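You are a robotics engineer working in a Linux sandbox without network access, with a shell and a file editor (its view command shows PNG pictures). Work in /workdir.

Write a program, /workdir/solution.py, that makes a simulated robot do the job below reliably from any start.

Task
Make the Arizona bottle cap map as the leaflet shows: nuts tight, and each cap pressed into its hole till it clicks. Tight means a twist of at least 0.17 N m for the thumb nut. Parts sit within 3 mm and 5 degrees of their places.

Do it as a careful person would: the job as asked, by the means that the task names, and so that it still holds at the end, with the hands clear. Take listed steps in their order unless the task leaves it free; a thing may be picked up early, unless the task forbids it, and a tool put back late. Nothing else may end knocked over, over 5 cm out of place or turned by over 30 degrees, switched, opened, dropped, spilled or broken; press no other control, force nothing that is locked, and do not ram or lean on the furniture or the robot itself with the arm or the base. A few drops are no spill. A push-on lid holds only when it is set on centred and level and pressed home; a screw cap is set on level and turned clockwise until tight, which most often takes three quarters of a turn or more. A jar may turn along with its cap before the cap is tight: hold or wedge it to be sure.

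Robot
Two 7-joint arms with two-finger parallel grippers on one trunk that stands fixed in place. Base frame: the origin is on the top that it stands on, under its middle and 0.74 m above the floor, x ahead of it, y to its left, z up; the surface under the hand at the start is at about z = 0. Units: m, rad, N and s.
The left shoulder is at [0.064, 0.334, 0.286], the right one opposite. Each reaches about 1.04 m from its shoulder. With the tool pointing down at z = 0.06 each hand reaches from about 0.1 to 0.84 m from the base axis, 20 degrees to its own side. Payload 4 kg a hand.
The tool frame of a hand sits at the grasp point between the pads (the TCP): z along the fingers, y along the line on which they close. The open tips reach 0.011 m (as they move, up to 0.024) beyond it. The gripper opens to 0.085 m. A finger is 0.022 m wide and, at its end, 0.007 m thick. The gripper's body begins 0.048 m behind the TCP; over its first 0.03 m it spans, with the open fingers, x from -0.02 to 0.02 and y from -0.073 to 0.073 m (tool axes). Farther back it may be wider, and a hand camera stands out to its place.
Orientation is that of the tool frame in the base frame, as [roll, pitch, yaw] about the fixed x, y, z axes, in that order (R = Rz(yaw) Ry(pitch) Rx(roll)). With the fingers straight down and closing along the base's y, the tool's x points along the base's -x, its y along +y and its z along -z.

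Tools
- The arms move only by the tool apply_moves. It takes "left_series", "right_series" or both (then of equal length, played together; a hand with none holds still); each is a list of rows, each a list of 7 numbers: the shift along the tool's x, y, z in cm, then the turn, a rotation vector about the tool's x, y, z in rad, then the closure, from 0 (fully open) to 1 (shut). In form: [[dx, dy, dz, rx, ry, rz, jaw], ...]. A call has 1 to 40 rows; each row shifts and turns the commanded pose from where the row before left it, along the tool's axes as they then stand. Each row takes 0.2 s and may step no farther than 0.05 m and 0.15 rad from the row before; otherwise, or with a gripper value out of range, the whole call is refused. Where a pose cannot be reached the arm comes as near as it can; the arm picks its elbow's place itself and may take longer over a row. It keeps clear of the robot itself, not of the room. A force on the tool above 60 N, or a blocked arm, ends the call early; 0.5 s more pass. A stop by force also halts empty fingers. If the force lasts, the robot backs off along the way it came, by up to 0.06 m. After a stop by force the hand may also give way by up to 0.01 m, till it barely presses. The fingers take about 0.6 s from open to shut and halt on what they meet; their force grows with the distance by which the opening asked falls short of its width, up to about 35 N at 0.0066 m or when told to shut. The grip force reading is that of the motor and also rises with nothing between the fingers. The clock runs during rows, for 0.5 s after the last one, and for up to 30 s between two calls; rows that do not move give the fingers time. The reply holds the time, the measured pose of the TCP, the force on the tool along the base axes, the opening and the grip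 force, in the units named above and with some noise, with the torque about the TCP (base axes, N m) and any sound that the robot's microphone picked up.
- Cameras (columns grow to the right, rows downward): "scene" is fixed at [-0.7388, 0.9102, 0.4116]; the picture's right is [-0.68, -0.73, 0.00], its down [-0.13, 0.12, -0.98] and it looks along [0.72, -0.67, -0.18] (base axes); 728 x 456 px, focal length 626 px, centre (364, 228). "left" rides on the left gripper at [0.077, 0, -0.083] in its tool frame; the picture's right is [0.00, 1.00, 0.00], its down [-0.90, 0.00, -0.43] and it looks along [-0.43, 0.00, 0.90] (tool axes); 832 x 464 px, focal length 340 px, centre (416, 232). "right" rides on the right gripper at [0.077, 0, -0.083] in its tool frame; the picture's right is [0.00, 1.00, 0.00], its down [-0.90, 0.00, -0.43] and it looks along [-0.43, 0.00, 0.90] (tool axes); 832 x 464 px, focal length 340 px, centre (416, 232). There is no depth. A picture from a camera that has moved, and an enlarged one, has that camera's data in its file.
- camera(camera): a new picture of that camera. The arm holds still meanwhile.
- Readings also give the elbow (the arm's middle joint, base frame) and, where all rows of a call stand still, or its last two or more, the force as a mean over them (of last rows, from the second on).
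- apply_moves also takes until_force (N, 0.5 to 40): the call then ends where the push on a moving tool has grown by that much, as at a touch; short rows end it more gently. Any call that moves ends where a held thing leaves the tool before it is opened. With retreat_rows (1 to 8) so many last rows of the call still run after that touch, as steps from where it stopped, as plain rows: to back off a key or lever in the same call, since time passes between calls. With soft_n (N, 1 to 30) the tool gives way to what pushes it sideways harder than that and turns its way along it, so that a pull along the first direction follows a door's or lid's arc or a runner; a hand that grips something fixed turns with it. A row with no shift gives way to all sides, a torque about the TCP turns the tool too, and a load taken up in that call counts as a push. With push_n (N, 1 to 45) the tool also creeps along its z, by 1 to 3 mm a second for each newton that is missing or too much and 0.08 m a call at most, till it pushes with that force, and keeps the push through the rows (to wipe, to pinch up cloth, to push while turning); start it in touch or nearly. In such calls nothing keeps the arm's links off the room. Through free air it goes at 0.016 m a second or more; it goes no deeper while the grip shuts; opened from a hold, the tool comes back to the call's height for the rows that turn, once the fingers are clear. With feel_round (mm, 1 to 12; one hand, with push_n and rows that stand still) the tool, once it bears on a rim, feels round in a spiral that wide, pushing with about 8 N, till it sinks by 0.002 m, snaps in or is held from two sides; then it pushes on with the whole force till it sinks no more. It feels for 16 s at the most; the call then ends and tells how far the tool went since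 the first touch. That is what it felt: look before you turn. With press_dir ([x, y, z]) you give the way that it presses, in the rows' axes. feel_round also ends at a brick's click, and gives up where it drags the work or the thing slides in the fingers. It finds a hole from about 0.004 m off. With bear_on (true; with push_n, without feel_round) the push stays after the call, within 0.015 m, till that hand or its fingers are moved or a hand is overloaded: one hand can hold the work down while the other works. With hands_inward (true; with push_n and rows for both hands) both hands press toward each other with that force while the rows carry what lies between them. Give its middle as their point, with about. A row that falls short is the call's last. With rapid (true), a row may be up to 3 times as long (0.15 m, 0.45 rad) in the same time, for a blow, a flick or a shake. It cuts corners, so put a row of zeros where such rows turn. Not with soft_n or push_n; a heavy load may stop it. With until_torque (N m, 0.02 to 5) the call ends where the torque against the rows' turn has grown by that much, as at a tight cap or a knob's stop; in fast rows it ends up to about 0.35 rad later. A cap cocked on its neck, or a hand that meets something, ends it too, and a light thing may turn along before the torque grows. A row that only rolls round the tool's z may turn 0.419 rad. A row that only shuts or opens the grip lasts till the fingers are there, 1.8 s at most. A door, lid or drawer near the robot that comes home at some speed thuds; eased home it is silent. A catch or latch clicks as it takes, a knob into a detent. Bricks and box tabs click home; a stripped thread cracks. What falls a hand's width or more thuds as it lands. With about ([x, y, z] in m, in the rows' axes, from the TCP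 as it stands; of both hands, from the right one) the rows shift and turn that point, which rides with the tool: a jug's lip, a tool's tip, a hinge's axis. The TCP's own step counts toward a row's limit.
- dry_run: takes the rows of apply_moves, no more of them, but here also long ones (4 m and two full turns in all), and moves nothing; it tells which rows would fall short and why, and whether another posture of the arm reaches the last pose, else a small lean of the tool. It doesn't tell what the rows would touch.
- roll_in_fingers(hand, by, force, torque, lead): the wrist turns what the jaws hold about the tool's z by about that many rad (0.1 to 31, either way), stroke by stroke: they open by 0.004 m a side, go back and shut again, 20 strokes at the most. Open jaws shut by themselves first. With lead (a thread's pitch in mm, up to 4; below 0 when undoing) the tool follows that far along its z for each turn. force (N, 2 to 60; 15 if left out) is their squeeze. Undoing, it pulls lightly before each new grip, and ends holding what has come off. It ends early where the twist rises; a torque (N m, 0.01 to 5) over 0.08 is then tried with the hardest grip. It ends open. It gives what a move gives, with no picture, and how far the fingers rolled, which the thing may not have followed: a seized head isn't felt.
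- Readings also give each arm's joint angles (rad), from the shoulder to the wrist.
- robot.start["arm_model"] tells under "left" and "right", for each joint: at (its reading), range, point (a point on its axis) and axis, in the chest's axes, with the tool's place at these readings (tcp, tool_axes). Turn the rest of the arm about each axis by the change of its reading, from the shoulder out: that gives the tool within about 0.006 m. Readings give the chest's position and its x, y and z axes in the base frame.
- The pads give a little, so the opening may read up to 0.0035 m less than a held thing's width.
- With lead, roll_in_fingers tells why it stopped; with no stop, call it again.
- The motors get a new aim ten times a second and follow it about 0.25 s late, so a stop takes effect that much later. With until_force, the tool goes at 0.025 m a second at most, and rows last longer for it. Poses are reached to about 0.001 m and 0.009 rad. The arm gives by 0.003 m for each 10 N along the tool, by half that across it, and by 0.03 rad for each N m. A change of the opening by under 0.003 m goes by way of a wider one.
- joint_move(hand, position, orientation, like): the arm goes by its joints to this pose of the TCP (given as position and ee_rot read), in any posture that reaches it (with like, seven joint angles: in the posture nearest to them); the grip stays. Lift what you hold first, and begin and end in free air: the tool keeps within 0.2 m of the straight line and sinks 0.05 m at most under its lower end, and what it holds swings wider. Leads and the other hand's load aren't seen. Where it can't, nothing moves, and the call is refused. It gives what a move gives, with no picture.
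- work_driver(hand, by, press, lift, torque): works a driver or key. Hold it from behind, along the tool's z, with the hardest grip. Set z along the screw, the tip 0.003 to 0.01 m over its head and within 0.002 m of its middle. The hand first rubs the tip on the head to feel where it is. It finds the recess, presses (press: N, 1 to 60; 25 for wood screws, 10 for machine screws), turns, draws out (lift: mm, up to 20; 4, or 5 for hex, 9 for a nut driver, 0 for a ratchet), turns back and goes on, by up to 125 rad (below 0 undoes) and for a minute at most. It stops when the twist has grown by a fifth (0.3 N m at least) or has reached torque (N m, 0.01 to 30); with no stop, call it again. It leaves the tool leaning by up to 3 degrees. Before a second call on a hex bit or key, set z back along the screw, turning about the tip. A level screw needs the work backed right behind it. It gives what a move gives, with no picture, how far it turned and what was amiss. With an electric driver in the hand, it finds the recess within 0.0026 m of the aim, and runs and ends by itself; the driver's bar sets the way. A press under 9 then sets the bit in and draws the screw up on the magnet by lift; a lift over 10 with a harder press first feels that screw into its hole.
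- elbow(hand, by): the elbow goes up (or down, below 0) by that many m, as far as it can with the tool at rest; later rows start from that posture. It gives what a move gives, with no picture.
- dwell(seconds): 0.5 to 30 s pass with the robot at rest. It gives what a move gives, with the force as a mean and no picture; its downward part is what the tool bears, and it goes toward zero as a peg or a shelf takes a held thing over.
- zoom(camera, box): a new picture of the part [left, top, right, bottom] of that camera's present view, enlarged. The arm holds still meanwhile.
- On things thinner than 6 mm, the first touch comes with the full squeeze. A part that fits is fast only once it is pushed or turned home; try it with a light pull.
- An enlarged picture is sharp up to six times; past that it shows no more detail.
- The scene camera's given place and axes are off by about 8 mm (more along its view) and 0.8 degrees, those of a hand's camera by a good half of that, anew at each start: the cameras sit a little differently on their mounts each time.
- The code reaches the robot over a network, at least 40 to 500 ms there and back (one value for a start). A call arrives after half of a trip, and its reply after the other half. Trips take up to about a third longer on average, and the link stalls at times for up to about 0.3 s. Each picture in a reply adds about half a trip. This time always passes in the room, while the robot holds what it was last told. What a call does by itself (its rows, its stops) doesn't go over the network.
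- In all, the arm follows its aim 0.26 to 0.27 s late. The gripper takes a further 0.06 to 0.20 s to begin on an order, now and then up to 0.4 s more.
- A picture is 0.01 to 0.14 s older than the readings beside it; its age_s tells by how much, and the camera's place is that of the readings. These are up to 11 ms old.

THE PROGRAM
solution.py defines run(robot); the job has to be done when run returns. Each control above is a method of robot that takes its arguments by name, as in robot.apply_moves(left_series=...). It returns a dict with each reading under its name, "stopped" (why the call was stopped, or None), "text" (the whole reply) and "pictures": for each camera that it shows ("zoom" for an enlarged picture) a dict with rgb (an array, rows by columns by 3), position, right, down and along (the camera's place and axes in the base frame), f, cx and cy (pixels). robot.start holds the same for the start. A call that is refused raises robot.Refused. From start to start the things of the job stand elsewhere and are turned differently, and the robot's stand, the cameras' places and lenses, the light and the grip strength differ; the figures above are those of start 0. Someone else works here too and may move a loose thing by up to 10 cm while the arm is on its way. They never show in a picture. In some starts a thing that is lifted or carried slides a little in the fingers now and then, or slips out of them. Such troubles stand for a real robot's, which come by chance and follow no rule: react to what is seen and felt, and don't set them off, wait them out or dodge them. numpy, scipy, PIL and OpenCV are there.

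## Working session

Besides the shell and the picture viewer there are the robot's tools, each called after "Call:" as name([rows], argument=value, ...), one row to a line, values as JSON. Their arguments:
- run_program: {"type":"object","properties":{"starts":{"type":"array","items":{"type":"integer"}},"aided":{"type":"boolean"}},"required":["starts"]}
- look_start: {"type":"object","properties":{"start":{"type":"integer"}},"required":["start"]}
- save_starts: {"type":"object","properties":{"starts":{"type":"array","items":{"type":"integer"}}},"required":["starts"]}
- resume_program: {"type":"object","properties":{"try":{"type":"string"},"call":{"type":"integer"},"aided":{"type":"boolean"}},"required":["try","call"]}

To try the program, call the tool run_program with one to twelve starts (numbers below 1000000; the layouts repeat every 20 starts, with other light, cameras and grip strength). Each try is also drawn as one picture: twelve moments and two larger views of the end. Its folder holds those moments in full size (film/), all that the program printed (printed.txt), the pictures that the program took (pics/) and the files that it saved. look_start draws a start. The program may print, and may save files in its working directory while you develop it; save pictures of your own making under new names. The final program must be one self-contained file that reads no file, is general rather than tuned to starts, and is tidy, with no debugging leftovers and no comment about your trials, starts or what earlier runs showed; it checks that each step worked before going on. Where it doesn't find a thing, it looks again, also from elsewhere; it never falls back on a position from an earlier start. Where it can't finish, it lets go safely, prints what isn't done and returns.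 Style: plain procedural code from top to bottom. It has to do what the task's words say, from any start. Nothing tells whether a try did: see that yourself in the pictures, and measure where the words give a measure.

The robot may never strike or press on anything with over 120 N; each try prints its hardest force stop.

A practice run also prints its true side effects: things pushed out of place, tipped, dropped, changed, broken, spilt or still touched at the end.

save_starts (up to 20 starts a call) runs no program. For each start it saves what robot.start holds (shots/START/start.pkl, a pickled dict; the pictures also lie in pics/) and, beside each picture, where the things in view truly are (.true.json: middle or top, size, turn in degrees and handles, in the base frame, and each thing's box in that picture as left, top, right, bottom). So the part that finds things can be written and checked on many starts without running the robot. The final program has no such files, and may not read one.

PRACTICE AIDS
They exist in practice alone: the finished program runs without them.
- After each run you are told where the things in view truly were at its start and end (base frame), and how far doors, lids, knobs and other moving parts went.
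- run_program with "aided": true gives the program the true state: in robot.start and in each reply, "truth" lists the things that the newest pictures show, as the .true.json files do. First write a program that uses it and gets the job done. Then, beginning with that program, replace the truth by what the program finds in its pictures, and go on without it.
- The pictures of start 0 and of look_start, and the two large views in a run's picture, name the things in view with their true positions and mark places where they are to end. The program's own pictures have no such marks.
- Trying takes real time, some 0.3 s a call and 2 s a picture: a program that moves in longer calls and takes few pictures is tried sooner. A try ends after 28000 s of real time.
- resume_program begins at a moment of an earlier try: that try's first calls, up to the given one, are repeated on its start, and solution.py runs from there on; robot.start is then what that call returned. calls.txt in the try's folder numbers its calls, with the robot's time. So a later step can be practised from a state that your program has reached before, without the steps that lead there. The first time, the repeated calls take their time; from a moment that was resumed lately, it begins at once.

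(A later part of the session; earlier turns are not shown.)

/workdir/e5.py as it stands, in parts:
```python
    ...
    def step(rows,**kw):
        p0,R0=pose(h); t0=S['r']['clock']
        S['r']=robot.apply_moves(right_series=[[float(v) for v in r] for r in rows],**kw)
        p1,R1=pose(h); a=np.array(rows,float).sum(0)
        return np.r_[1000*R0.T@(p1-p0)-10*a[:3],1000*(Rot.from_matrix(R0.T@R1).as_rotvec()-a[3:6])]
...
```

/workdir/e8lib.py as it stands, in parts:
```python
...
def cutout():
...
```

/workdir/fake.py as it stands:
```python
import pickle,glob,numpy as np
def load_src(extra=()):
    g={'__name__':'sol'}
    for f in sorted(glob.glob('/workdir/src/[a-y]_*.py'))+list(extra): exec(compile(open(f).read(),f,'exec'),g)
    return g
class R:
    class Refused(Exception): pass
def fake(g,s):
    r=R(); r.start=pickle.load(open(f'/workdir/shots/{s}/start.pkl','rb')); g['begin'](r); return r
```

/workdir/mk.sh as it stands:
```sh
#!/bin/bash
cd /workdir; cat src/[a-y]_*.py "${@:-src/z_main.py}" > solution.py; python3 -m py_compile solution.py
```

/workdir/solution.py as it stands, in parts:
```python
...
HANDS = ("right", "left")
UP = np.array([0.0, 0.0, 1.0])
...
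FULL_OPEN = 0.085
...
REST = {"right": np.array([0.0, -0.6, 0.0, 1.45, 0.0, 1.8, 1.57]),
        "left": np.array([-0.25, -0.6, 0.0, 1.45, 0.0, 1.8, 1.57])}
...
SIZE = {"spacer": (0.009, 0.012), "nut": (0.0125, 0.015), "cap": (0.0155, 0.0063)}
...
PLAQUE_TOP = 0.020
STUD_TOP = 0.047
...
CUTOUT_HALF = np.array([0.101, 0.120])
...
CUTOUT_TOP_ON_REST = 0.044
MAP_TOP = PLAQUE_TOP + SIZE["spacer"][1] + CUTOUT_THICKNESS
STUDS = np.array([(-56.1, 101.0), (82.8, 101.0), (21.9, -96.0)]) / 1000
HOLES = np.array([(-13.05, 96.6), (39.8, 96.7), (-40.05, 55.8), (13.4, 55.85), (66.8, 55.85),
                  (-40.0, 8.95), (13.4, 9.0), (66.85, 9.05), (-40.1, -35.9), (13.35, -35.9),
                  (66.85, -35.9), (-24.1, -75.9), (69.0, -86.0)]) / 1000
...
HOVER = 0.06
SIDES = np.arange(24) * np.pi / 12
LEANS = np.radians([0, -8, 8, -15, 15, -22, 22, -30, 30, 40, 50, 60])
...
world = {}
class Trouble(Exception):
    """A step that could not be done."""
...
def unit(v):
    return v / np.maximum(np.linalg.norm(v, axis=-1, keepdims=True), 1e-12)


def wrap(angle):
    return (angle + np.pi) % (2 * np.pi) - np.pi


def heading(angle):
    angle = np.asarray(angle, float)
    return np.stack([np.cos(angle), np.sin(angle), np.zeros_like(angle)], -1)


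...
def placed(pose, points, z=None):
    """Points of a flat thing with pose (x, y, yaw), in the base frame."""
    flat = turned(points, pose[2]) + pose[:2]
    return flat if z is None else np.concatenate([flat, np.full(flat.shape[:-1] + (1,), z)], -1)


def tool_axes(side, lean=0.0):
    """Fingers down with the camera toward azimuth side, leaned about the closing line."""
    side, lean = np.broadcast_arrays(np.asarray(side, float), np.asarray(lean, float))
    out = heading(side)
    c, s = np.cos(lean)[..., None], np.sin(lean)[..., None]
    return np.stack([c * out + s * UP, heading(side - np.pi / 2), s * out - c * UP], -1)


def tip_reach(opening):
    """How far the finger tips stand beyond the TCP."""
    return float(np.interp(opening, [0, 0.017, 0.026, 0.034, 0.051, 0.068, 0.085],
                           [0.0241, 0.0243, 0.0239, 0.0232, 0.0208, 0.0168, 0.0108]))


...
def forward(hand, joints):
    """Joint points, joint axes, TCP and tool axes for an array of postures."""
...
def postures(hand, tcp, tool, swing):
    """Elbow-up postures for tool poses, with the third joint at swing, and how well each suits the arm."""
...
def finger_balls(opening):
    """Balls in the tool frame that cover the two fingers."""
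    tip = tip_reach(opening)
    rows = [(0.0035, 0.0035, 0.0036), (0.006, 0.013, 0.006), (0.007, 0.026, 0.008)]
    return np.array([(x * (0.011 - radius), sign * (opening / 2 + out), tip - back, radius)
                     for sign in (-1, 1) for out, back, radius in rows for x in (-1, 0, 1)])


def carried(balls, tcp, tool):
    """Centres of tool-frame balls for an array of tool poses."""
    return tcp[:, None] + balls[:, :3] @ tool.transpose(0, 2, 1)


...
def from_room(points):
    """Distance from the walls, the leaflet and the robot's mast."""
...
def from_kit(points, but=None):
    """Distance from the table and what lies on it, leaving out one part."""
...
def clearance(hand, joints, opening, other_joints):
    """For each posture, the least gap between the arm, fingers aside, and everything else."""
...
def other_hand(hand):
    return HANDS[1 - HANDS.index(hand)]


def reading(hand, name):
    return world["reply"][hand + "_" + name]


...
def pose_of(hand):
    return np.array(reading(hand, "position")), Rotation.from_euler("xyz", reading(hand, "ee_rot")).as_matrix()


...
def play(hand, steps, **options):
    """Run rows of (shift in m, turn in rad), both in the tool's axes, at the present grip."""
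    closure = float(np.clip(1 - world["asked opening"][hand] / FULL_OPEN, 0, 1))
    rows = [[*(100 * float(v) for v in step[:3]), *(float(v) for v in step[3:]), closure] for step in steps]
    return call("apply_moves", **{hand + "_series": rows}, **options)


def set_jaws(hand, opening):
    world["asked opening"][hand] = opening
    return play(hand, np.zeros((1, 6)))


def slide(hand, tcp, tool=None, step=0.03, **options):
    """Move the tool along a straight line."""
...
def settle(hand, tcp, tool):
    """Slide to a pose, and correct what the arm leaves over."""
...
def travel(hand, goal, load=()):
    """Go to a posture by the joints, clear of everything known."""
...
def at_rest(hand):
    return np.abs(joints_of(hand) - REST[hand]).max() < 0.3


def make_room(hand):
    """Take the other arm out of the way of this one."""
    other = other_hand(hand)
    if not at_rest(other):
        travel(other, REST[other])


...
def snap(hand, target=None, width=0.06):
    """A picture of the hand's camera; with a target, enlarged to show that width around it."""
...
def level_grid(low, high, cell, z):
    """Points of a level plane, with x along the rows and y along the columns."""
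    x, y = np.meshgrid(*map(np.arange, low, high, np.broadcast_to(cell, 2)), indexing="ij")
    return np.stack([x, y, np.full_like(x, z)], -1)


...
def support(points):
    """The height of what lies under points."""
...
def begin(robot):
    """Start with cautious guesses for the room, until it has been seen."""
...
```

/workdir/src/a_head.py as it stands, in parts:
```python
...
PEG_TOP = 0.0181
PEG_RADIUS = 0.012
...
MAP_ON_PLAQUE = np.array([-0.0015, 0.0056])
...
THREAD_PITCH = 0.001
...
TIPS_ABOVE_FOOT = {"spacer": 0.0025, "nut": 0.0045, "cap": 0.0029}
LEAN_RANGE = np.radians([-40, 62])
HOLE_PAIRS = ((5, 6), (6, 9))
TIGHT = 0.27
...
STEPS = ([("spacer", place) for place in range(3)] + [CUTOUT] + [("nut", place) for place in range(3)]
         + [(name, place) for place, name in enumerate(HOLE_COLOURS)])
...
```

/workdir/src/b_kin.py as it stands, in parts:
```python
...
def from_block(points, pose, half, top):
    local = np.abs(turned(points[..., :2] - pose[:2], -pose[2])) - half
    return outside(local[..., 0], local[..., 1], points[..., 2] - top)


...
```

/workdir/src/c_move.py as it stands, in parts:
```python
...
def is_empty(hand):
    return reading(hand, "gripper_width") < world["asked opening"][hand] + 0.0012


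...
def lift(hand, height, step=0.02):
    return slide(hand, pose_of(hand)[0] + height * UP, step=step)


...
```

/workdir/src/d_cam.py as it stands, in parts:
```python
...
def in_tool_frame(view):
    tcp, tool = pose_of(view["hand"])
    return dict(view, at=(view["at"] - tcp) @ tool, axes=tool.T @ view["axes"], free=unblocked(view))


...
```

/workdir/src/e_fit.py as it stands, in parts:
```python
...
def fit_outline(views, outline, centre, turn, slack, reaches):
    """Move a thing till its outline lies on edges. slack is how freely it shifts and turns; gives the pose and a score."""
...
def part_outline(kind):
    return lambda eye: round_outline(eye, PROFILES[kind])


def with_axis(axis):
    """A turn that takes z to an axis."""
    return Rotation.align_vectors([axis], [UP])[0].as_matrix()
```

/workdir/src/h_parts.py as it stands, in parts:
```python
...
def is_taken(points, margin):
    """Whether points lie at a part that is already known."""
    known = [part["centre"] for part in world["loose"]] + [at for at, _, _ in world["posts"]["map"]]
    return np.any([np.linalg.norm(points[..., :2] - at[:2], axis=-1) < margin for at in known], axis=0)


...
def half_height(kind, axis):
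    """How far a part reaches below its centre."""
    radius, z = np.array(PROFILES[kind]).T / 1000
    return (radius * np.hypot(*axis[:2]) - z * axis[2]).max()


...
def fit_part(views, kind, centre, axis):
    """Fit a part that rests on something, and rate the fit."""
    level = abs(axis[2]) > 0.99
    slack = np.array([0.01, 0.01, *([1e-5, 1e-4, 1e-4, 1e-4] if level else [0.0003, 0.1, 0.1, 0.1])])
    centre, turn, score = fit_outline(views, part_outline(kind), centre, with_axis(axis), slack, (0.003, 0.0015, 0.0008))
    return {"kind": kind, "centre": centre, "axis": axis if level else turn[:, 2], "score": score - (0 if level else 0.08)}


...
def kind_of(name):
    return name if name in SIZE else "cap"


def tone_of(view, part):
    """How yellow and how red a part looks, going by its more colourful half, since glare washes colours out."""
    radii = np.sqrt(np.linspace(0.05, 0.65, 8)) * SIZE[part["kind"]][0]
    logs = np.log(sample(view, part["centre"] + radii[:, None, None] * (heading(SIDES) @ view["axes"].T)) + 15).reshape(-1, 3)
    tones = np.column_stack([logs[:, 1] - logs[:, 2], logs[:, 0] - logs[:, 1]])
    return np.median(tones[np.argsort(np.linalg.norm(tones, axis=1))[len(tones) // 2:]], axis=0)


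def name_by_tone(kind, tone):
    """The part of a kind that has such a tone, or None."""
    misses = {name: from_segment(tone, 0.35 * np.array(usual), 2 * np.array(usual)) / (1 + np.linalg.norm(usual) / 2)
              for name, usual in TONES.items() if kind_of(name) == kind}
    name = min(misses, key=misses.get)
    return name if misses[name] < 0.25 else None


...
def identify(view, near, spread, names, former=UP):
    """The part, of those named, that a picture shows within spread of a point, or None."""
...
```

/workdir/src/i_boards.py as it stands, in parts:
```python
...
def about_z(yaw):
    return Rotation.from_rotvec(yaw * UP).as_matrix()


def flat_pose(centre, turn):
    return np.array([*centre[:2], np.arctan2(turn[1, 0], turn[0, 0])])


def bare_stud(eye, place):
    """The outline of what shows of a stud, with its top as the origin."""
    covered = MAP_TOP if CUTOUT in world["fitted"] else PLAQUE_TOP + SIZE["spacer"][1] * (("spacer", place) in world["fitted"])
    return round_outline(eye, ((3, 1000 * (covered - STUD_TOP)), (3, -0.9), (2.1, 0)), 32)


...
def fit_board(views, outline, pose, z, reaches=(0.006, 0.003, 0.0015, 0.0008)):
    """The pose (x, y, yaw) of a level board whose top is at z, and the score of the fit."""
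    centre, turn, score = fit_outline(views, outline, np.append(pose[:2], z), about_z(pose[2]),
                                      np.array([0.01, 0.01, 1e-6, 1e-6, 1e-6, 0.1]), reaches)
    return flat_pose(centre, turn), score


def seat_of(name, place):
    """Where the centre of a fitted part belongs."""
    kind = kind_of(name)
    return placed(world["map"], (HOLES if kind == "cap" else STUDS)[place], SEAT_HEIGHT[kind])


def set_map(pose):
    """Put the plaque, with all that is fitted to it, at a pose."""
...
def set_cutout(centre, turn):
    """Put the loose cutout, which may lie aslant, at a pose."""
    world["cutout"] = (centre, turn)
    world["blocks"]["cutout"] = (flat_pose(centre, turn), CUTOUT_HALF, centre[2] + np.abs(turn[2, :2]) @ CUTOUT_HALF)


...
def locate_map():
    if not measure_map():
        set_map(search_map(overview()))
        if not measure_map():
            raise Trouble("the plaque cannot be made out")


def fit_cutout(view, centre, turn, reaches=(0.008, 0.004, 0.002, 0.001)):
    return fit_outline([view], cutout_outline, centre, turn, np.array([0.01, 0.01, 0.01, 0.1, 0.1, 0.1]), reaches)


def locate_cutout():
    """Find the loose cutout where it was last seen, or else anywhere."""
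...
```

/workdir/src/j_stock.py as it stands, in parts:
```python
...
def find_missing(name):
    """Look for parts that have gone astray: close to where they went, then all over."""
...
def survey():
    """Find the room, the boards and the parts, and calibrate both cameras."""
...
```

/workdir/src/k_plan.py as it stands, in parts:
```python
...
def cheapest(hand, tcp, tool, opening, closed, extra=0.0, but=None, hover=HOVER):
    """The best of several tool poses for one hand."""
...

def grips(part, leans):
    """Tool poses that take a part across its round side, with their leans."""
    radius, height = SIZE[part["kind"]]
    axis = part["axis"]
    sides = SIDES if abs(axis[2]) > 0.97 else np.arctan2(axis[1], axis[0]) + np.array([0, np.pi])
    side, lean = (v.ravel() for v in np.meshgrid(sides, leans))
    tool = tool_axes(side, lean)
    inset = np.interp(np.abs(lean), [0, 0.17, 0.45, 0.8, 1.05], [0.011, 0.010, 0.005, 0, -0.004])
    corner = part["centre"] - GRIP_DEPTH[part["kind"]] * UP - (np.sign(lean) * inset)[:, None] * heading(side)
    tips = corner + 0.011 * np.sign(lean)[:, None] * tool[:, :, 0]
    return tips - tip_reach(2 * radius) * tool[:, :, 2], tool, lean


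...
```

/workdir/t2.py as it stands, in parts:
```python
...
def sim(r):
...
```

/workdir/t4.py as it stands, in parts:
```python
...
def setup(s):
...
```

```bash
cd /workdir && python3 - <<'E'
s=open('src/k_plan.py').read()
s=s[:s.index('def grips(')]+'''def on_peg(part):
    return part["kind"] == "cap" and support(part["centre"]) == PEG_TOP


def grips(part, leans):
    """Tool poses that take a part across its round side, with their leans."""
    kind, axis = part["kind"], part["axis"]
    depth = 0.0062 if on_peg(part) else min(half_height(kind, axis) - TIPS_ABOVE_FOOT[kind], 0.007)
    sides = SIDES if abs(axis[2]) > 0.97 else np.arctan2(axis[1], axis[0]) + np.array([0, np.pi])
    side, lean = (v.ravel() for v in np.meshgrid(sides, leans))
    tool = tool_axes(side, lean)
    inset = np.interp(np.abs(lean), [0, 0.17, 0.45, 0.8, 1.05], [0.011, 0.010, 0.005, 0, -0.004])
    corner = part["centre"] - depth * UP - (np.sign(lean) * inset)[:, None] * heading(side)
    tips = corner + 0.011 * np.sign(lean)[:, None] * tool[:, :, 0]
    return tips - tip_reach(2 * SIZE[kind][0]) * tool[:, :, 2], tool, lean


def upright_lean(kind, axis):
    """The lean of the tool at which a part stands upright, for its axis in the tool frame. A spacer has no wrong end."""
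    ends = 2 if kind == "spacer" else 1
    return wrap(ends * (np.arctan2(axis[..., 0], -axis[..., 2]) - LEAN_RANGE.mean())) / ends + LEAN_RANGE.mean()


def plan_grip(hand, part, leans=(0.0,)):
    width = 2 * SIZE[part["kind"]][0]
    tcp, tool, lean = grips(part, leans)
    needed = upright_lean(part["kind"], part["axis"] @ tool)
    left_over = np.abs(needed - np.clip(needed, *LEAN_RANGE))
    return cheapest(hand, tcp, tool, width + 0.012, width, 0.8 * np.abs(lean) + 2 * np.maximum(0, left_over - 0.35), part)


def plan_put(hand, kind, seat):
    """How to work on a part at a place from straight above."""
    width = 2 * SIZE[kind][0]
    tcp = seat + (tip_reach(width) + (0.002 if kind == "cap" else -0.002)) * UP
    return cheapest(hand, np.tile(tcp, (len(SIDES), 1)), tool_axes(SIDES), width + 0.008, width)


def best_grip(name, seat):
    """The part to take next and the plan for it; direct if the same grip can put it on its seat."""
    parts = [part for part in world["loose"] if part["name"] == name]
    onward = {hand: plan_put(hand, kind_of(name), seat)["cost"] + 0.15 * (not at_rest(other_hand(hand))) for hand in HANDS}
    plans = [dict(plan_grip(hand, part), part=part, direct=True) for part in parts for hand in HANDS
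             if part["axis"][2] > 0.97 and np.isfinite(onward[hand])]
    best = min(plans, key=lambda plan: plan["cost"] + onward[plan["hand"]], default=None)
    if best is None or best["cost"] + onward[best["hand"]] > 3.5:
        plans = [dict(plan_grip(hand, part, LEANS), part=part, direct=False) for part in parts for hand in HANDS]
        other = min(plans, key=lambda plan: plan["cost"])
        if best is None or other["cost"] + min(onward.values()) + 1.5 < best["cost"] + onward[best["hand"]]:
            best = other
    if np.isinf(best["cost"]):
        raise Trouble(f"no hand can get at a {name} part")
    return best


def free_spots(on_pegs):
    """Clear and level places at the height of their floor, or the empty pegs."""
    if on_pegs:
        return [np.append(at[:2], top) for at, _, top in world["posts"]["pegs"] if not is_taken(at, 0.025)]
    spots = level_grid((0.14, -0.46), (0.52, world["map"][1] + 0.1), 0.015, 0).reshape(-1, 3)
    spots[:, 2] = support(spots)
    around = spots[:, None] + np.vstack([radius * heading(SIDES) for radius in (0.008, 0.016, 0.024, 0.032)]) + 0.005 * UP
    level = (support(around) == spots[:, 2:]).all(1) & (spots[:, 2] <= PLAQUE_TOP)
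    return list(spots[level & (from_kit(around).min(1) > 0.004) & (from_room(spots) > 0.04)])


def plan_set_down(held, seat):
    """How to set the held part down as upright as may be, where it can be taken again for its seat."""
    hand, kind, axis = held["hand"], kind_of(held["name"]), held["turn"][:, 2]
    needed, width = upright_lean(kind, axis), 2 * SIZE[kind][0]
    leans = np.clip(needed, *LEAN_RANGE) * (np.array([1, 0.8, 0.55]) if abs(needed) > 0.2 else np.ones(1))
    side, lean = (v.ravel() for v in np.meshgrid(SIDES, leans))
    tool = tool_axes(side, lean)
    balls = finger_balls(width)
    fingers = (carried(balls, -tool @ held["centre"], tool)[..., 2] - balls[:, 3]).min(1)
    feet = np.array([half_height(kind, turn @ axis) for turn in tool])
    onward = {name: plan_put(name, kind, seat)["cost"] for name in HANDS}
    plans = []
    for on_pegs in (True, False)[kind != "cap" or abs(needed - leans[0]) > 0.3:]:
        spots = sorted(free_spots(on_pegs), key=lambda spot: np.linalg.norm(spot[:2] - [0.33, seat[1] - 0.15]))
        for spot in spots[::max(1, len(spots) // 20)]:
            tcp = spot + np.outer(feet if on_pegs else np.maximum(feet, 0.002 - fingers), UP) - tool @ held["centre"]
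            plan = cheapest(hand, tcp, tool, width + 0.01, width, 3 * np.maximum(0, np.abs(needed - lean) - 0.2))
            part = {"name": held["name"], "kind": kind, "centre": spot + half_height(kind, UP) * UP, "axis": UP}
            again = min(plan_grip(name, part)["cost"] + onward[name] for name in HANDS) if np.isfinite(plan["cost"]) else 0
            plans.append(dict(plan, part=part, cost=plan["cost"] + min(again, 6) + 2 * (not on_pegs)))
    best = min(plans, key=lambda plan: plan["cost"], default={"cost": np.inf})
    if np.isinf(best["cost"]):
        raise Trouble(f"there is no room to set the {held['name']} part down")
    return best


def plan_roll(hand, seat):
    """The posture above a nut from which the hand can roll clockwise the farthest, and that angle."""
    plan = plan_put(hand, "nut", seat)
    joints = np.tile(postures(hand, plan["tcp"][None], plan["tool"][None], plan["above"][2])[0], (55, 1))
    _, axes, _, tool = forward(hand, joints[0])
    joints[:, 6] = np.linspace(-2.7, 2.7, 55) * np.sign(axes[0, 6] @ tool[0, :, 2])
    gaps = clearance(hand, joints, plan["opening"], REST[other_hand(hand)])
    _, first, last = max((min(gaps[first:last + 1].min(), 0.018) * 250 + 0.1 * (last - first) - 0.02 * abs(first + last - 54), first, last)
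                         for first in range(55) for last in range(first + 8, min(first + 37, 55)))
    return np.append(plan["above"][:6], joints[first, 6]), 0.1 * (last - first)


'''
open('src/k_plan.py','w').write(s)
E
cat > src/l_hold.py <<'E'
# ---------------------------------------------------------------- taking and holding parts

def go_above(plan):
    make_room(plan["hand"])
    if not world["held"]:
        set_jaws(plan["hand"], plan["opening"])
    travel(plan["hand"], plan["above"])


def hold(hand, name, centre, turn, balls):
    """Note where a thing sits in the hand; balls (x, y, z, radius) cover it in its own frame."""
    tcp, tool = pose_of(hand)
    centre, turn = (centre - tcp) @ tool, tool.T @ turn
    world["held"] = {"hand": hand, "name": name, "centre": centre, "turn": turn,
                     "balls": [(*(centre + turn @ ball[:3]), ball[3]) for ball in np.array(balls, float)]}


def let_go(hand, opening, height=HOVER):
    world["held"] = None
    set_jaws(hand, opening)
    lift(hand, height)


def forget(part):
    world["loose"] = [other for other in world["loose"] if other is not part]


def look_again(hand, part):
    """See a part anew from above it, and return it as it is now, or None where it has gone."""
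    forget(part)
    seen = identify(snap(hand, part["centre"], 0.085), part["centre"], 0.022, [part["name"]], part["axis"])
    if seen:
        world["loose"].append(seen)
    else:
        world["lost at"].append(part["centre"])
    return seen


def pick(part, plan):
    """Go down around a part, grip it and lift it. Tells whether the hand has it."""
    hand, tcp, tool, kind = plan["hand"], plan["tcp"], plan["tool"], part["kind"]
    settle(hand, tcp + 0.022 * UP, tool)
    if slide(hand, tcp, tool, step=0.003, until_force=4)["stopped"] and pose_of(hand)[0][2] > tcp[2] + 0.002:
        lift(hand, HOVER - 0.01)
        return False
    settle(hand, tcp, tool)
    rim = on_peg(part) or part["axis"][2] < 0.97
    set_jaws(hand, 0.0 if kind != "cap" else 0.027 if rim else 0.0235)
    width = reading(hand, "gripper_width") - 2 * SIZE[kind][0]
    if is_empty(hand) or width > 0.0032 or width < (-0.0016 if on_peg(part) else -0.0065 if kind == "cap" else -0.003):
        let_go(hand, plan["opening"])
        return False
    forget(part)
    at, tool = pose_of(hand)
    across = tool[:, 1]
    hold(hand, part["name"], part["centre"] + across * ((at - part["centre"]) @ across),
         with_axis(unit(part["axis"] - across * (part["axis"] @ across))), [(0, 0, 0, SIZE[kind][0] + 0.002)])
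    try:
        lift(hand, 0.012, step=0.003)
    except Trouble:
        world["lost at"].pop()
        world["loose"].append(part)
        let_go(hand, plan["opening"], HOVER - 0.012)
        return False
    lift(hand, HOVER - 0.012)
    return True


def refit_held():
    """See how the part sits between the fingers, since it may have slid."""
    held = world["held"]
    tcp, tool = pose_of(held["hand"])
    view = in_tool_frame(snap(held["hand"], tcp + tool @ held["centre"], 0.055))
    outline, slack = part_outline(kind_of(held["name"])), np.array([0.001, 0.0004, 0.001, 0.02, 0.06, 1e-4])
    fits = []
    for sunk, tipped in ((0, 0), (0.004, 0), (0, 0.4), (0, -0.4), (0.004, 0.4), (0.004, -0.4)):
        centre, turn, score = fit_outline([view], outline, held["centre"] - sunk * UP @ tool,
                                          Rotation.from_rotvec([0, tipped, 0]).as_matrix() @ held["turn"], slack, (0.003, 0.0015, 0.0008))
        fits.append((score - 0.04 * bool(sunk or tipped), centre, turn))
    score, centre, turn = max(fits, key=lambda fit: fit[0])
    if score > 0.25:
        held.update(centre=centre, turn=turn)


def set_down(seat):
    """Set the held part down so that it can be taken anew."""
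    refit_held()
    plan = plan_set_down(world["held"], seat)
    go_above(plan)
    settle(plan["hand"], plan["tcp"] + 0.014 * UP, plan["tool"])
    slide(plan["hand"], plan["tcp"] - 0.0015 * UP, plan["tool"], step=0.0015, until_force=3)
    world["loose"].append(plan["part"])
    let_go(plan["hand"], plan["opening"])


def fetch(name, seat):
    """Get a part upright into a hand that can put it on its seat, setting it down on the way where one grip cannot do both."""
    for _ in range(14):
        find_missing(name)
        plan = best_grip(name, seat)
        go_above(plan)
        thought, part = plan["part"], look_again(plan["hand"], plan["part"])
        if part is None or np.linalg.norm(part["centre"] - thought["centre"]) > 0.004 or part["axis"] @ thought["axis"] < 0.97:
            continue
        if pick(part, dict(plan, tcp=plan["tcp"] + part["centre"] - thought["centre"])):
            if plan["direct"]:
                return plan["hand"]
            set_down(seat)
    raise Trouble(f"no {name} part could be picked up")


def lower(seat, height, force, most_lean):
    """Lower the held part upright from a height onto its seat, and tell how far above the seat it stopped."""
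    held = world["held"]
    hand, (_, tool) = held["hand"], pose_of(held["hand"])
    side = np.arctan2(tool[1, 0], tool[0, 0])
    settle(hand, seat + height * UP - tool_axes(side) @ held["centre"], tool_axes(side))
    refit_held()
    lean = upright_lean(kind_of(held["name"]), held["turn"][:, 2])
    if abs(lean) > most_lean:
        raise Trouble(f"the {held['name']} part sits aslant in the fingers")
    tool = tool_axes(side, lean if abs(lean) > 0.07 else 0.0)
    tcp = seat - tool @ held["centre"]
    settle(hand, tcp + height * UP, tool)
    slide(hand, tcp - 0.003 * UP, tool, step=0.001, until_force=force)
    return pose_of(hand)[0][2] - tcp[2]


E
cat > src/m_steps.py <<'E'
# ---------------------------------------------------------------- the steps of the leaflet

def mark_fitted(name, place):
    world["fitted"].append((name, place))
    set_map(world["map"])


def find_stud(hand, place):
    """Shift the map by where a close picture shows one of its studs."""
    top = placed(world["map"], STUDS[place], STUD_TOP)
    centre, _, score = fit_outline([snap(hand, top - 0.005 * UP, 0.04)], lambda eye: bare_stud(eye, place), top, np.eye(3),
                                   np.array([0.003, 0.003, 1e-6, 1e-6, 1e-6, 1e-6]), (0.003, 0.0015, 0.0008, 0.0005))
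    if score < 0.2:
        raise Trouble("a stud is not where it was")
    set_map(world["map"] + [*(centre - top)[:2], 0])


def follow_map(hand):
    """Correct the map's pose by the cutout's holes in the hand's picture."""
    pose, score = fit_board([snap(hand)], cutout_outline, world["map"], MAP_TOP)
    if score < 0.2:
        raise Trouble("the map is not where it was")
    set_map(pose)


def seen_on_seat(hand, name, place):
    """The part as a close picture shows it on its seat, or None."""
    seat = seat_of(name, place)
    view = snap(hand, seat, 0.06)
    part = fit_part([view], kind_of(name), seat, UP)
    return part if part["score"] > 0.25 and name_by_tone(part["kind"], tone_of(view, part)) == name else None


def fit_spacer(name, place):
    hand = fetch(name, seat_of(name, place))
    go_above(plan_put(hand, name, seat_of(name, place)))
    find_stud(hand, place)
    if lower(seat_of(name, place), 0.034, 5, 0.2) > 0.003:
        raise Trouble("the spacer does not slide down its stud")
    let_go(hand, 0.028, 0.05)
    if not seen_on_seat(hand, name, place):
        world["lost at"].append(seat_of(name, place))
        raise Trouble("the spacer is not on its stud")
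    mark_fitted(name, place)


def plan_cutout():
    """A hand, and two holes for its fingers, that serve both where the cutout lies and on the map."""
    centre, turn = world["cutout"]
    plans = []
    for hand in HANDS:
        for first, second in [pair[::order] for pair in HOLE_PAIRS for order in (1, -1)]:
            line = HOLES[second] - HOLES[first]
            apart, tool = np.linalg.norm(line), tool_axes(np.arctan2(line[1], line[0]) + np.pi / 2)
            tcp = np.append(HOLES[first] + line / 2, tip_reach(apart - 0.0094))
            at = centre + turn @ tcp
            take = cheapest(hand, np.array([[*at[:2], max(at[2], support(at) + tcp[2]) + 0.004]]), (turn @ tool)[None], apart - 0.0094, apart - 0.0094)
            put = cheapest(hand, placed(world["map"], tcp[None, :2], STUD_TOP + tcp[2]), (about_z(world["map"][2]) @ tool)[None], apart, apart)
            plans.append(dict(take, cost=take["cost"] + put["cost"] + 0.3 * (apart < 0.05), grip=(tcp, tool), put=put))
    best = min(plans, key=lambda plan: plan["cost"])
    if np.isinf(best["cost"]):
        raise Trouble("no hand can carry the cutout to the plaque")
    return best


def take_cutout(plan):
    """Put the fingers through two holes, pinch the wood between them and lift the cutout."""
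    hand, opening = plan["hand"], plan["opening"]
    go_above(plan)
    centre, turn, score = fit_cutout(snap(hand), *world["cutout"], (0.004, 0.002, 0.001))
    if score < 0.3:
        raise Trouble("the cutout is not where it was")
    tcp, tool = centre + turn @ plan["grip"][0], turn @ plan["grip"][1]
    settle(hand, tcp - 0.007 * tool[:, 2], tool)
    slide(hand, tcp + 0.0062 * tool[:, 2], tool, step=0.001, until_force=3)
    if (pose_of(hand)[0] - tcp) @ tool[:, 2] < 0.004:
        raise Trouble("the fingers do not go into the cutout's holes")
    set_jaws(hand, opening - 0.004)
    slide(hand, tcp + 0.011 * tool[:, 2], tool, step=0.001, until_force=3)
    set_jaws(hand, 0.0)
    if abs(reading(hand, "gripper_width") - (opening - 0.0075)) > 0.005:
        let_go(hand, opening)
        raise Trouble("the fingers do not hold the cutout")
    hold(hand, "cutout", centre, turn, [(x, y, 0, 0.016) for x in np.linspace(-0.085, 0.085, 7) for y in np.linspace(-0.104, 0.104, 8)])
    slide(hand, np.array([*tcp[:2], max(centre[2] + 0.045, 0.095) + plan["grip"][0][2]]), about_z(flat_pose(centre, turn)[2]) @ plan["grip"][1], step=0.008)
    del world["blocks"]["cutout"]


def lower_cutout(pose, top, height):
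    """Lower the held cutout level to a pose, and tell how far above it stopped."""
    held = world["held"]
    hand = held["hand"]
    for look in (True, False):
        tool = about_z(pose[2]) @ held["turn"].T
        tcp = np.append(pose[:2], top) - tool @ held["centre"]
        settle(hand, tcp + height * UP, tool)
        if look:
            centre, turn, score = fit_cutout(in_tool_frame(snap(hand)), held["centre"], held["turn"], (0.004, 0.002, 0.001))
            held.update({"centre": centre, "turn": turn} if score > 0.3 else {})
    slide(hand, tcp - 0.004 * UP, tool, step=0.001, until_force=6)
    return pose_of(hand)[0][2] - tcp[2]


def fit_cutout_on_studs(name, place):
    locate_map()
    locate_cutout()
    plan = plan_cutout()
    hand = plan["hand"]
    try:
        take_cutout(plan)
        travel(hand, plan["put"]["above"])
        if lower_cutout(world["map"], MAP_TOP, 0.025) > 0.003:
            lift(hand, HOVER - 0.015)
            travel(hand, plan["above"])
            pose = world["blocks"]["rest"][0]
            lower_cutout(pose, CUTOUT_TOP_ON_REST, 0.025)
            let_go(hand, plan["opening"] - 0.001)
            set_cutout(np.append(pose[:2], CUTOUT_TOP_ON_REST), about_z(pose[2]))
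            raise Trouble("the cutout does not go onto the studs")
    finally:
        if world["lost at"] and "cutout" not in world["blocks"]:
            set_cutout(np.append(world["lost at"].pop()[:2], STUD_TOP), world["cutout"][1])
    let_go(hand, plan["opening"] - 0.001, 0.09)
    centre, turn, score = fit_cutout(snap(hand), np.append(world["map"][:2], MAP_TOP), about_z(world["map"][2]), (0.004, 0.002, 0.001))
    set_cutout(centre, turn)
    if score < 0.3 or abs(centre[2] - MAP_TOP) > 0.003 or turn[2, 2] < 0.999:
        raise Trouble("the cutout does not lie flat on the spacers")
    mark_fitted(name, place)


def roll(hand, angle, step, **options):
    """Roll the tool clockwise about its z, following the thread down as it does."""
    count = int(np.ceil(abs(angle) / step))
    return play(hand, [[0, 0, max(angle, 0) / count * THREAD_PITCH / (2 * np.pi), 0, 0, angle / count]] * count, **options)


def screw_down(hand, stroke):
    """Run the nut in the fingers down its stud stroke by stroke, then tighten it. Tells whether it got tight."""
    width, (_, start) = 2 * SIZE["nut"][0], pose_of(hand)
    squeeze, seated = width - 0.003, False
    for _ in range(int(75 / stroke)):
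        set_jaws(hand, 0.0 if seated else squeeze)
        if reading(hand, "gripper_width") < width - 0.0022:
            return False
        stopped = roll(hand, 0.8 if seated else stroke, 0.025 if seated else 0.3, until_torque=TIGHT if seated else 0.12)["stopped"]
        set_jaws(hand, width + 0.009)
        if stopped and seated:
            return True
        seated = bool(stopped)
        roll(hand, -(np.arctan2(*(start[:, 1::-1].T @ pose_of(hand)[1][:, 0])) + 0.3) % (2 * np.pi) - 2 * np.pi + 0.3, 0.41)
    return False


def touch(hand, point, force):
    """Press the shut finger tips down on a point, and tell the height at which they meet that force."""
    tool = pose_of(hand)[1]
    tool, tcp = tool_axes(np.arctan2(tool[1, 0], tool[0, 0])), point + tip_reach(0) * UP
    set_jaws(hand, 0.0)
    settle(hand, tcp + 0.008 * UP, tool)
    slide(hand, tcp - (0.003 + 0.0004 * force) * UP, tool, step=0.001, until_force=force)
    return pose_of(hand)[0][2] - tip_reach(0)


def fit_nut(name, place):
    hand = fetch(name, seat_of(name, place))
    above, stroke = plan_roll(hand, seat_of(name, place))
    travel(hand, above)
    follow_map(hand)
    find_stud(hand, place)
    if lower(seat_of(name, place), 0.017, 4, 0.1) > 0.0078:
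        raise Trouble("the nut does not go onto its stud")
    world["held"] = None
    tight = screw_down(hand, stroke)
    let_go(hand, 0.036, 0.05)
    follow_map(hand)
    top = seat_of(name, place) + SIZE[name][1] / 2 * UP
    if not tight or touch(hand, top, 3) > top[2] + 0.0015:
        world["lost at"].append(top)
        raise Trouble("the nut is not screwed down")
    lift(hand, 0.05)
    mark_fitted(name, place)


def fit_cap(name, place):
    hand = fetch(name, seat_of(name, place))
    go_above(plan_put(hand, "cap", seat_of(name, place)))
    follow_map(hand)
    world["clicked"] = False
    lower(seat_of(name, place), 0.018, 2, 0.3)
    let_go(hand, 0.038, 0.035)
    cap = seen_on_seat(hand, name, place)
    if cap:
        touch(hand, seat_of(name, place) + SIZE["cap"][1] / 2 * UP, 18)
        lift(hand, 0.05)
    if not world["clicked"]:
        world["lost at"].append(seat_of(name, place))
        raise Trouble("the cap has not clicked into its hole")
    mark_fitted(name, place)


E
cat > src/z_main.py <<'E'
# ---------------------------------------------------------------- the job

def back_off(seat):
    """After trouble: raise the hands from the work, and set down a part that is still held."""
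    for hand in HANDS:
        if pose_of(hand)[0][2] < 0.1:
            if not world["held"] and not is_empty(hand):
                set_jaws(hand, min(reading(hand, "gripper_width") + 0.008, FULL_OPEN))
            lift(hand, 0.05)
    if world["held"] and world["held"]["name"] != "cutout":
        set_down(seat)


def attempt(step, name, place):
    """Do a step; where it goes wrong, look at the map again and try anew."""
    for tries in range(8):
        try:
            if tries:
                back_off(seat_of(name if name != "cutout" else "nut", place))
                locate_map()
            return step(name, place)
        except Missing:
            raise
        except Trouble as trouble:
            print(f"{name} {place + 1}: {trouble}")
    raise Trouble("too many tries went wrong")


def run(robot):
    begin(robot)
    steps = {"spacer": fit_spacer, "cutout": fit_cutout_on_studs, "nut": fit_nut}
    try:
        survey()
        for group in (("spacer",), ("cutout",), ("nut",), ("white", "red", "yellow"), ("blue",)):
            todo = [(name, place) for name, place in STEPS if name in group]
            for name, place in sorted(todo, key=lambda step: -seat_of(*step)[1]):
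                attempt(steps.get(name, fit_cap), name, place)
    except Trouble as trouble:
        print("Stopped:", trouble)
    for hand in HANDS:
        make_room(hand)
    left = [f"{name} {place + 1}" for name, place in STEPS if (name, place) not in world["fitted"]]
    print("Not done: " + ", ".join(left) if left else "The map is finished.")
E
cat > dev2.py <<'E'

# ======== dev logging (not part of the final program)
import pickle,builtins,functools,time,traceback,copy
np.set_printoptions(precision=4,suppress=True,linewidth=200)
LOG=open('log.txt','w');DEV={'n':0,'depth':0,'meta':{}}
def log(*a): builtins.print('%4d %6.1f '%(DEV['n'],world['reply']['clock'])+'. '*DEV['depth']+' '.join(map(str,a)),file=LOG,flush=True)
def print(*a): log('PRINT',*a); builtins.print(*a)
def brief(x):
    if isinstance(x,dict):
        if 'rgb' in x: return 'V%d'%x['picture'].get('n',0)
        if 'above' in x: return 'plan(%s %.2f lean %.0f side %.0f tcp %s%s)'%(x['hand'],x['cost'],np.degrees(np.arcsin(x['tool'][2,0])),np.degrees(np.arctan2(x['tool'][1,0],x['tool'][0,0])),x['tcp'],' INDIRECT'*(x.get('direct') is False))
        if 'kind' in x: return '%s(%s%s %.2f)'%(x.get('name',x['kind']),x['centre'],'' if x['axis'][2]>.9999 else x['axis'].round(2),x.get('score',0))
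        if 'turn' in x: return 'held(%s %s ax %s)'%(x['name'],x['centre'],x['turn'][:,2].round(3))
        return '{}'
    if isinstance(x,np.ndarray): return str(x) if x.size<8 else ('z'+str(x[:,2].round(3)) if x.shape==(3,3) else 'A%d'%len(x))
    if isinstance(x,(list,tuple)): return '['+','.join(map(brief,x))+']' if len(x)<6 else 'L%d'%len(x)
    if isinstance(x,(float,np.floating)): return '%.4f'%x
    return '' if callable(x) else str(x)
def traced(name,enter=False,after=None):
    f=globals()[name]
    def w(*a,**k):
        if enter: log('>',name,*map(brief,a))
        DEV['depth']+=enter
        try: r=f(*a,**k)
        finally: DEV['depth']-=enter
        if not enter or r is not None or after: log('<' if enter else '=',name,*([] if enter else map(brief,a)),'->',brief(r),after() if after else '')
        return r
    globals()[name]=w
for _n in 'survey calibrate inspect locate_map locate_cutout fit_spacer fit_cutout_on_studs fit_nut fit_cap set_down back_off screw_down take_cutout overview'.split(): traced(_n,True)
traced('refit_held',False,lambda:brief(world['held']))
traced('fit_mount',False,lambda:world['mount'])
traced('find_room',False,lambda:(world['leaflet'],world['side wall'],world['back wall']))
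traced('find_stud',False,lambda:world['map'])
traced('list_caps',False,lambda:Counter(p['name'] for p in world['loose']))
for _n in 'identify best_grip plan_set_down plan_roll plan_cutout pick lower lower_cutout touch seen_on_seat fit_board fit_cutout'.split(): traced(_n)
class Counting:
    def __init__(s,r): s.r=r; s.start=r.start; s.Refused=r.Refused
    def __getattr__(s,name):
        def w(**k):
            DEV['n']+=1; r=getattr(s.r,name)(**k)
            for p in r.get('pictures',{}).values():
                p['n']=DEV['n']; h=k.get('camera')
                if h:
                    st={a:b for a,b in world.items() if a not in('robot','random','reply')}; st['reply']={a:b for a,b in world['reply'].items() if a not in('pictures','truth')}
                    META.write(pickle.dumps((DEV['n'],h,{a:b for a,b in p.items() if a!='rgb'},st,r.get('truth')))); META.flush()
            if name in('apply_moves','joint_move','roll_in_fingers'):
                h=k.get('hand') or('left' if 'left_series' in k else 'right'); rows=k.get(h+'_series',[0,0]); heard=[l for l in r['text'].split('\n') if 'heard' in l]
                CALLS.write('%d %.1f %s %s %d p %s F %s M %s w %.4f g %.1f j %s %s %s\n'%(DEV['n'],r['clock'],name[0],h[0],len(rows),r[h+'_position'],r[h+'_contact_force'],r[h+'_moment'],r[h+'_gripper_width'],r[h+'_grasp_force'],np.round(r[h+'_joint angles'],2).tolist(),r['stopped'] or '',heard or ''));CALLS.flush()
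                if heard or (r['stopped'] and 'as much as was asked' not in r['stopped']) or 'until_torque' in k or (len(rows)==1 and r[h+'_grasp_force']>3 and r[h+'_gripper_width']>.005 and not np.any(rows[0][:6])):
                    log('  !',h[0],'z',r[h+'_position'][2],'F',r[h+'_contact_force'],'Mz',r[h+'_moment'][2],'w',r[h+'_gripper_width'],'g',r[h+'_grasp_force'],(r['stopped'] or '')[:110],heard or '')
            return r
        return w
META=open('meta.pk','wb');CALLS=open('moves.txt','w');_run=run
def run(robot):
    t0=time.time()
    try: _run(Counting(robot))
    except Exception: log('CRASH',traceback.format_exc()); builtins.print(traceback.format_exc()[-600:])
    log('END real %.0f cpu %.0f'%(time.time()-t0,time.process_time()))
E
./mk.sh src/z_main.py dev2.py && python3 -m pyflakes solution.py 2>&1 | head
cat > t19.py <<'E'
from data import *
from t2 import sim
import t4,time,sys
g=t4.g;globals().update(g)
for s in map(int,sys.argv[1:]):
    P,C=t4.setup(s);sim(world['robot']);t0=time.time()
    for h in HANDS: world['reply']=dict(world['reply'],**{h+'_joint angles':REST[h]})
    caps=[p for p in world['loose'] if p['kind']=='cap']
    for p,n in zip(caps,'white blue red blue blue red red yellow red yellow yellow blue blue'.split()): p['name']=n
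    for p in world['loose']: p.setdefault('name',p['kind'])
    world['posts']['pins']=world['posts']['pegs'];world['posts']['pegs']=[(p['centre'],PEG_RADIUS,PEG_TOP) for p in caps]
    world['blocks']['rest']=(C,CUTOUT_HALF,.038);set_cutout(np.append(C[:2],.044),about_z(C[2]));set_map(np.append(placed(P,MAP_ON_PLAQUE),P[2]));o=[]
    for group in (("spacer",), ("cutout",), ("nut",), ("white", "red", "yellow"), ("blue",)):
        for name,place in sorted([x for x in STEPS if x[0] in group],key=lambda st:-seat_of(*st)[1]):
            if name=='cutout': pl=plan_cutout();o.append('C%s%.1f'%(pl['hand'][0],pl['cost']))
            else:
                seat=seat_of(name,place);pl=best_grip(name,seat);forget(pl['part']);x='%s%s%.1f'%(name[0],pl['hand'][0].upper(),pl['cost'])
                if not pl['direct']:
                    T=pl['tool'];held=dict(hand=pl['hand'],name=name,centre=(pl['part']['centre']-pl['tcp'])@T,turn=T.T@with_axis(pl['part']['axis']))
                    sd=plan_set_down(held,seat);world['loose'].append(sd['part']);x+='/%.0f>%s%.0f(%.1f)'%(np.degrees(np.arcsin(T[2,0])),sd['part']['centre'].round(2),np.degrees(np.arcsin(sd['tool'][2,0])),sd['cost']);forget(sd['part'])
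                else: x+='+%.1f'%plan_put(pl['hand'],kind_of(name),seat)['cost']
                if name=='nut' and pl['direct']: x+='r%.1f'%plan_roll(pl['hand'],seat)[1]
                o.append(x)
            mark_fitted(name,place)
    print(s,'%.0fs'%(time.time()-t0),*o,flush=True)
E
python3 t19.py 0 2 4 6 8 10 12 14 16 18 > o1.txt 2>&1 & python3 t19.py 1 3 5 7 9 11 13 15 17 19 > o2.txt 2>&1; wait; cat o1.txt o2.txt
```

```text
python3.13: No module named pyflakes
Traceback (most recent call last):
  File "/workdir/t19.py", line 17, in <module>
    seat=seat_of(name,place);pl=best_grip(name,seat);forget(pl['part']);x='%s%s%.1f'%(name[0],pl['hand'][0].upper(),pl['cost'])
                                ~~~~~~~~~^^^^^^^^^^^
  File "/workdir/src/k_plan.py", line 84, in best_grip
    raise Trouble(f"no hand can get at a {name} part")
sol.Trouble: no hand can get at a nut part
1 18s sL0.1+0.2 sR0.3+0.2 sR1.8+0.2 Cl0.7 nR0.1+0.1r3.6 nL0.3/-8>[ 0.5  -0.22  0.01]-8(2.3) nL0.4/-15>[ 0.17 -0.1   0.01]-8(2.3) rR0.1+0.1 rL0.1+0.2 yL0.1+0.1 yL0.1+0.1 wL0.1+0.1 yR0.4+0.1 rL0.1+0.1 rL0.1+0.1 bR0.1+0.1 bR0.1+0.1 bR0.1+0.1 bL0.1+0.1 bL0.1+0.1
3 10s sL0.1+0.2 sR0.1+0.2 sR0.1+0.2 Cl0.4 nL0.1+0.1r3.6 nR0.1+0.1r3.6 nL0.2+0.1r3.6 rR0.1+0.1 rL0.1+0.1 yR0.1+0.1 wL0.1+0.1 yR0.1+0.1 yR0.2+0.1 rL0.1+0.1 rR0.2+0.1 bR0.1+0.1 bR0.1+0.1 bR0.1+0.1 bR0.1+0.1 bL0.1+0.1
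5 22s sL0.1+0.2 sL0.3/15>[0.29 0.05 0.03]8(2.4) sR0.7/-30>[0.34 0.02 0.03]-24(2.4) Cl0.5 nL0.1+0.1r3.6 nR0.1+0.1r3.6 nL0.1+0.1r3.6 rR0.1+0.1 rL0.1+0.1 yR0.1+0.1 wL0.1+0.1 yL0.1+0.1 yR0.4+0.1 rL0.1+0.1 rL0.1+0.1 bR0.1+0.1 bR0.1+0.1 bR0.1+0.1 bL0.1+0.1 bL0.1+0.1
7 14s sR0.1+0.2 sR1.1+0.2 sL0.5/-15>[ 0.34 -0.01  0.03]-8(2.4) Cl0.6 nL0.1+0.1r3.6 nL0.1+0.1r3.6 nR0.5+0.1r3.6 rR0.1+0.1 rL0.1+0.1 yL0.1+0.1 yR0.1+0.1 wL0.1+0.1 yR0.4+0.1 rL0.1+0.1 rR0.4+0.1 bR0.1+0.1 bR0.1+0.1 bL0.1+0.1 bL0.1+0.1 bL0.1+0.1
9 19s sL0.1+0.2 sR0.4+0.2 sL0.4/-15>[ 0.34 -0.01  0.03]-8(2.4) Cr0.5 nL0.1+0.1r3.6 nL1.3+0.1r3.6 nL0.7/-22>[ 0.47 -0.31  0.01]-22(2.3) rL0.1+0.1 rL0.1+0.1 yL0.1+0.1 yL0.1+0.1 wL0.1+0.1 yR0.8+0.1 rL0.1+0.1 rL0.3+0.1 bL0.1+0.2 bR0.3+0.1 bL0.1+0.1 bL0.1+0.1 bR0.3+0.1
11 14s sR0.1+0.2 sL0.1+0.3 sL1.3/-22>[0.25 0.11 0.03]-12(2.4) Cl0.5 nR0.1+0.1r2.7 nR0.1+0.1r3.6 nL0.1+0.4r3.6 rR0.1+0.1 rR0.1+0.1 yR0.1+0.1 wR0.1+0.1 yR0.1+0.1 yR0.2+0.1 rR0.2+0.1 rR0.3+0.1 bR0.1+0.1 bR0.1+0.1 bR0.1+0.1 bR0.1+0.1 bL0.1+0.1
13 14s sL0.1+0.2 sL0.6+0.4 sR0.7/-30>[0.32 0.04 0.03]-24(2.4) Cl0.6 nR0.1+0.1r3.6 nR0.2+0.1r3.6 nL0.3+0.1r3.6 rL0.1+0.1 rL0.1+0.1 yR0.1+0.1 yL0.1+0.1 wL0.1+0.1 yR0.4+0.1 rL0.1+0.1 rL0.1+0.1 bR0.1+0.1 bR0.1+0.1 bL0.1+0.1 bL0.1+0.1 bR0.1+0.1
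15 20s sR0.1+0.2 sR0.5/-22>[0.34 0.02 0.03]-12(2.4) sL0.6/-15>[ 0.4  -0.07  0.03]-8(2.4) Cl0.3 nR0.1+0.1r3.6 nR0.1+0.1r3.6 nL0.1+0.1r3.6 rR0.1+0.1 rR0.2+0.1 yR0.1+0.1 wL0.1+0.1 yR0.1+0.1 yR0.1+0.1 rR0.2+0.1 rL0.3+0.1 bR0.1+0.1 bR0.1+0.1 bL0.1+0.1 bL0.1+0.1 bL0.1+0.1
17 13s sL0.1+0.9 sL0.1+0.2 sR0.5/-30>[0.32 0.01 0.03]48(2.5) Cl0.2 nR0.3+0.1r3.6 nL0.1+0.1r3.6 nL0.1+0.1r3.6 rR0.1+0.1 rR0.2+0.1 yR0.1+0.1 wL0.1+0.1 yR0.1+0.1 yR0.2+0.1 rL0.1+0.1 rR0.2+0.1 bL0.1+0.1 bR0.1+0.1 bR0.1+0.1 bL0.1+0.1 bL0.1+0.1
19 20s sL0.1+0.2 sL0.3/15>[0.32 0.07 0.03]8(2.4) sL0.7/-30>[0.34 0.04 0.03]-24(2.4) Cl0.5 nR0.1+0.1r3.6 nR0.2+0.1r3.6 nR0.7+0.1r3.6 rR0.1+0.1 rL0.1+0.2 yL0.1+0.1 yL0.1+0.1 wL0.1+0.1 yR0.4+0.1 rL0.1+0.1 rL0.1+0.1 bR0.1+0.1 bR0.1+0.1 bR0.1+0.1 bL0.1+0.1 bL0.1+0.1
```

```bash
cd /workdir && wc -l src/*.py && cat > t20.py <<'E'
from data import *
import t4,sys
g=t4.g;globals().update(g)
for s in range(20):
    P,C=t4.setup(s)
    for p in world['loose']:
        if p['kind']=='cap': continue
        pl=min((plan_grip(h,p,LEANS) for h in HANDS),key=lambda x:x['cost'])
        if pl['cost']>1.2:
            print(s,p['kind'],p['centre'],p['axis'].round(2),'cost %.1f'%pl['cost'],'room %.3f'%from_room(p['centre']),'leaf',world['leaflet'][0],'tray',world['blocks']['tray'][0], 'kit',[ (k,round(float(from_block(p['centre'],*b)),3)) for k,b in world['blocks'].items() if k!='cutout'],flush=True)
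E
python3 t20.py
```

```text
   86 src/a_head.py
  202 src/b_kin.py
  144 src/c_move.py
  133 src/d_cam.py
  102 src/e_edges.py
   89 src/e_fit.py
   64 src/f_calib.py
   44 src/g_room.py
  130 src/h_parts.py
  139 src/i_boards.py
  111 src/j_stock.py
  136 src/k_plan.py
  128 src/l_hold.py
  200 src/m_steps.py
   17 src/y_begin.py
   43 src/z_main.py
 1768 total
0 nut [ 0.456  -0.202   0.0075] [0. 0. 1.] cost inf room 0.010 leaf [0.433 0.023 0.   ] tray [ 0.283 -0.255  0.   ] kit [('plaque', 0.134), ('tray', 0.05)]
4 nut [ 0.497  -0.141   0.0075] [0. 0. 1.] cost inf room -0.001 leaf [0.483 0.073 0.   ] tray [ 0.333 -0.205  0.   ] kit [('plaque', 0.183), ('tray', 0.041)]
10 spacer [ 0.579 -0.153  0.006] [0. 0. 1.] cost inf room 0.011 leaf [0.483 0.073 0.   ] tray [ 0.333 -0.205  0.   ] kit [('plaque', 0.202), ('tray', 0.123)]
11 spacer [ 0.537 -0.147  0.006] [0. 0. 1.] cost 1.3 room 0.005 leaf [0.533 0.073 0.   ] tray [ 0.383 -0.205  0.   ] kit [('plaque', 0.203), ('tray', 0.031)]
```

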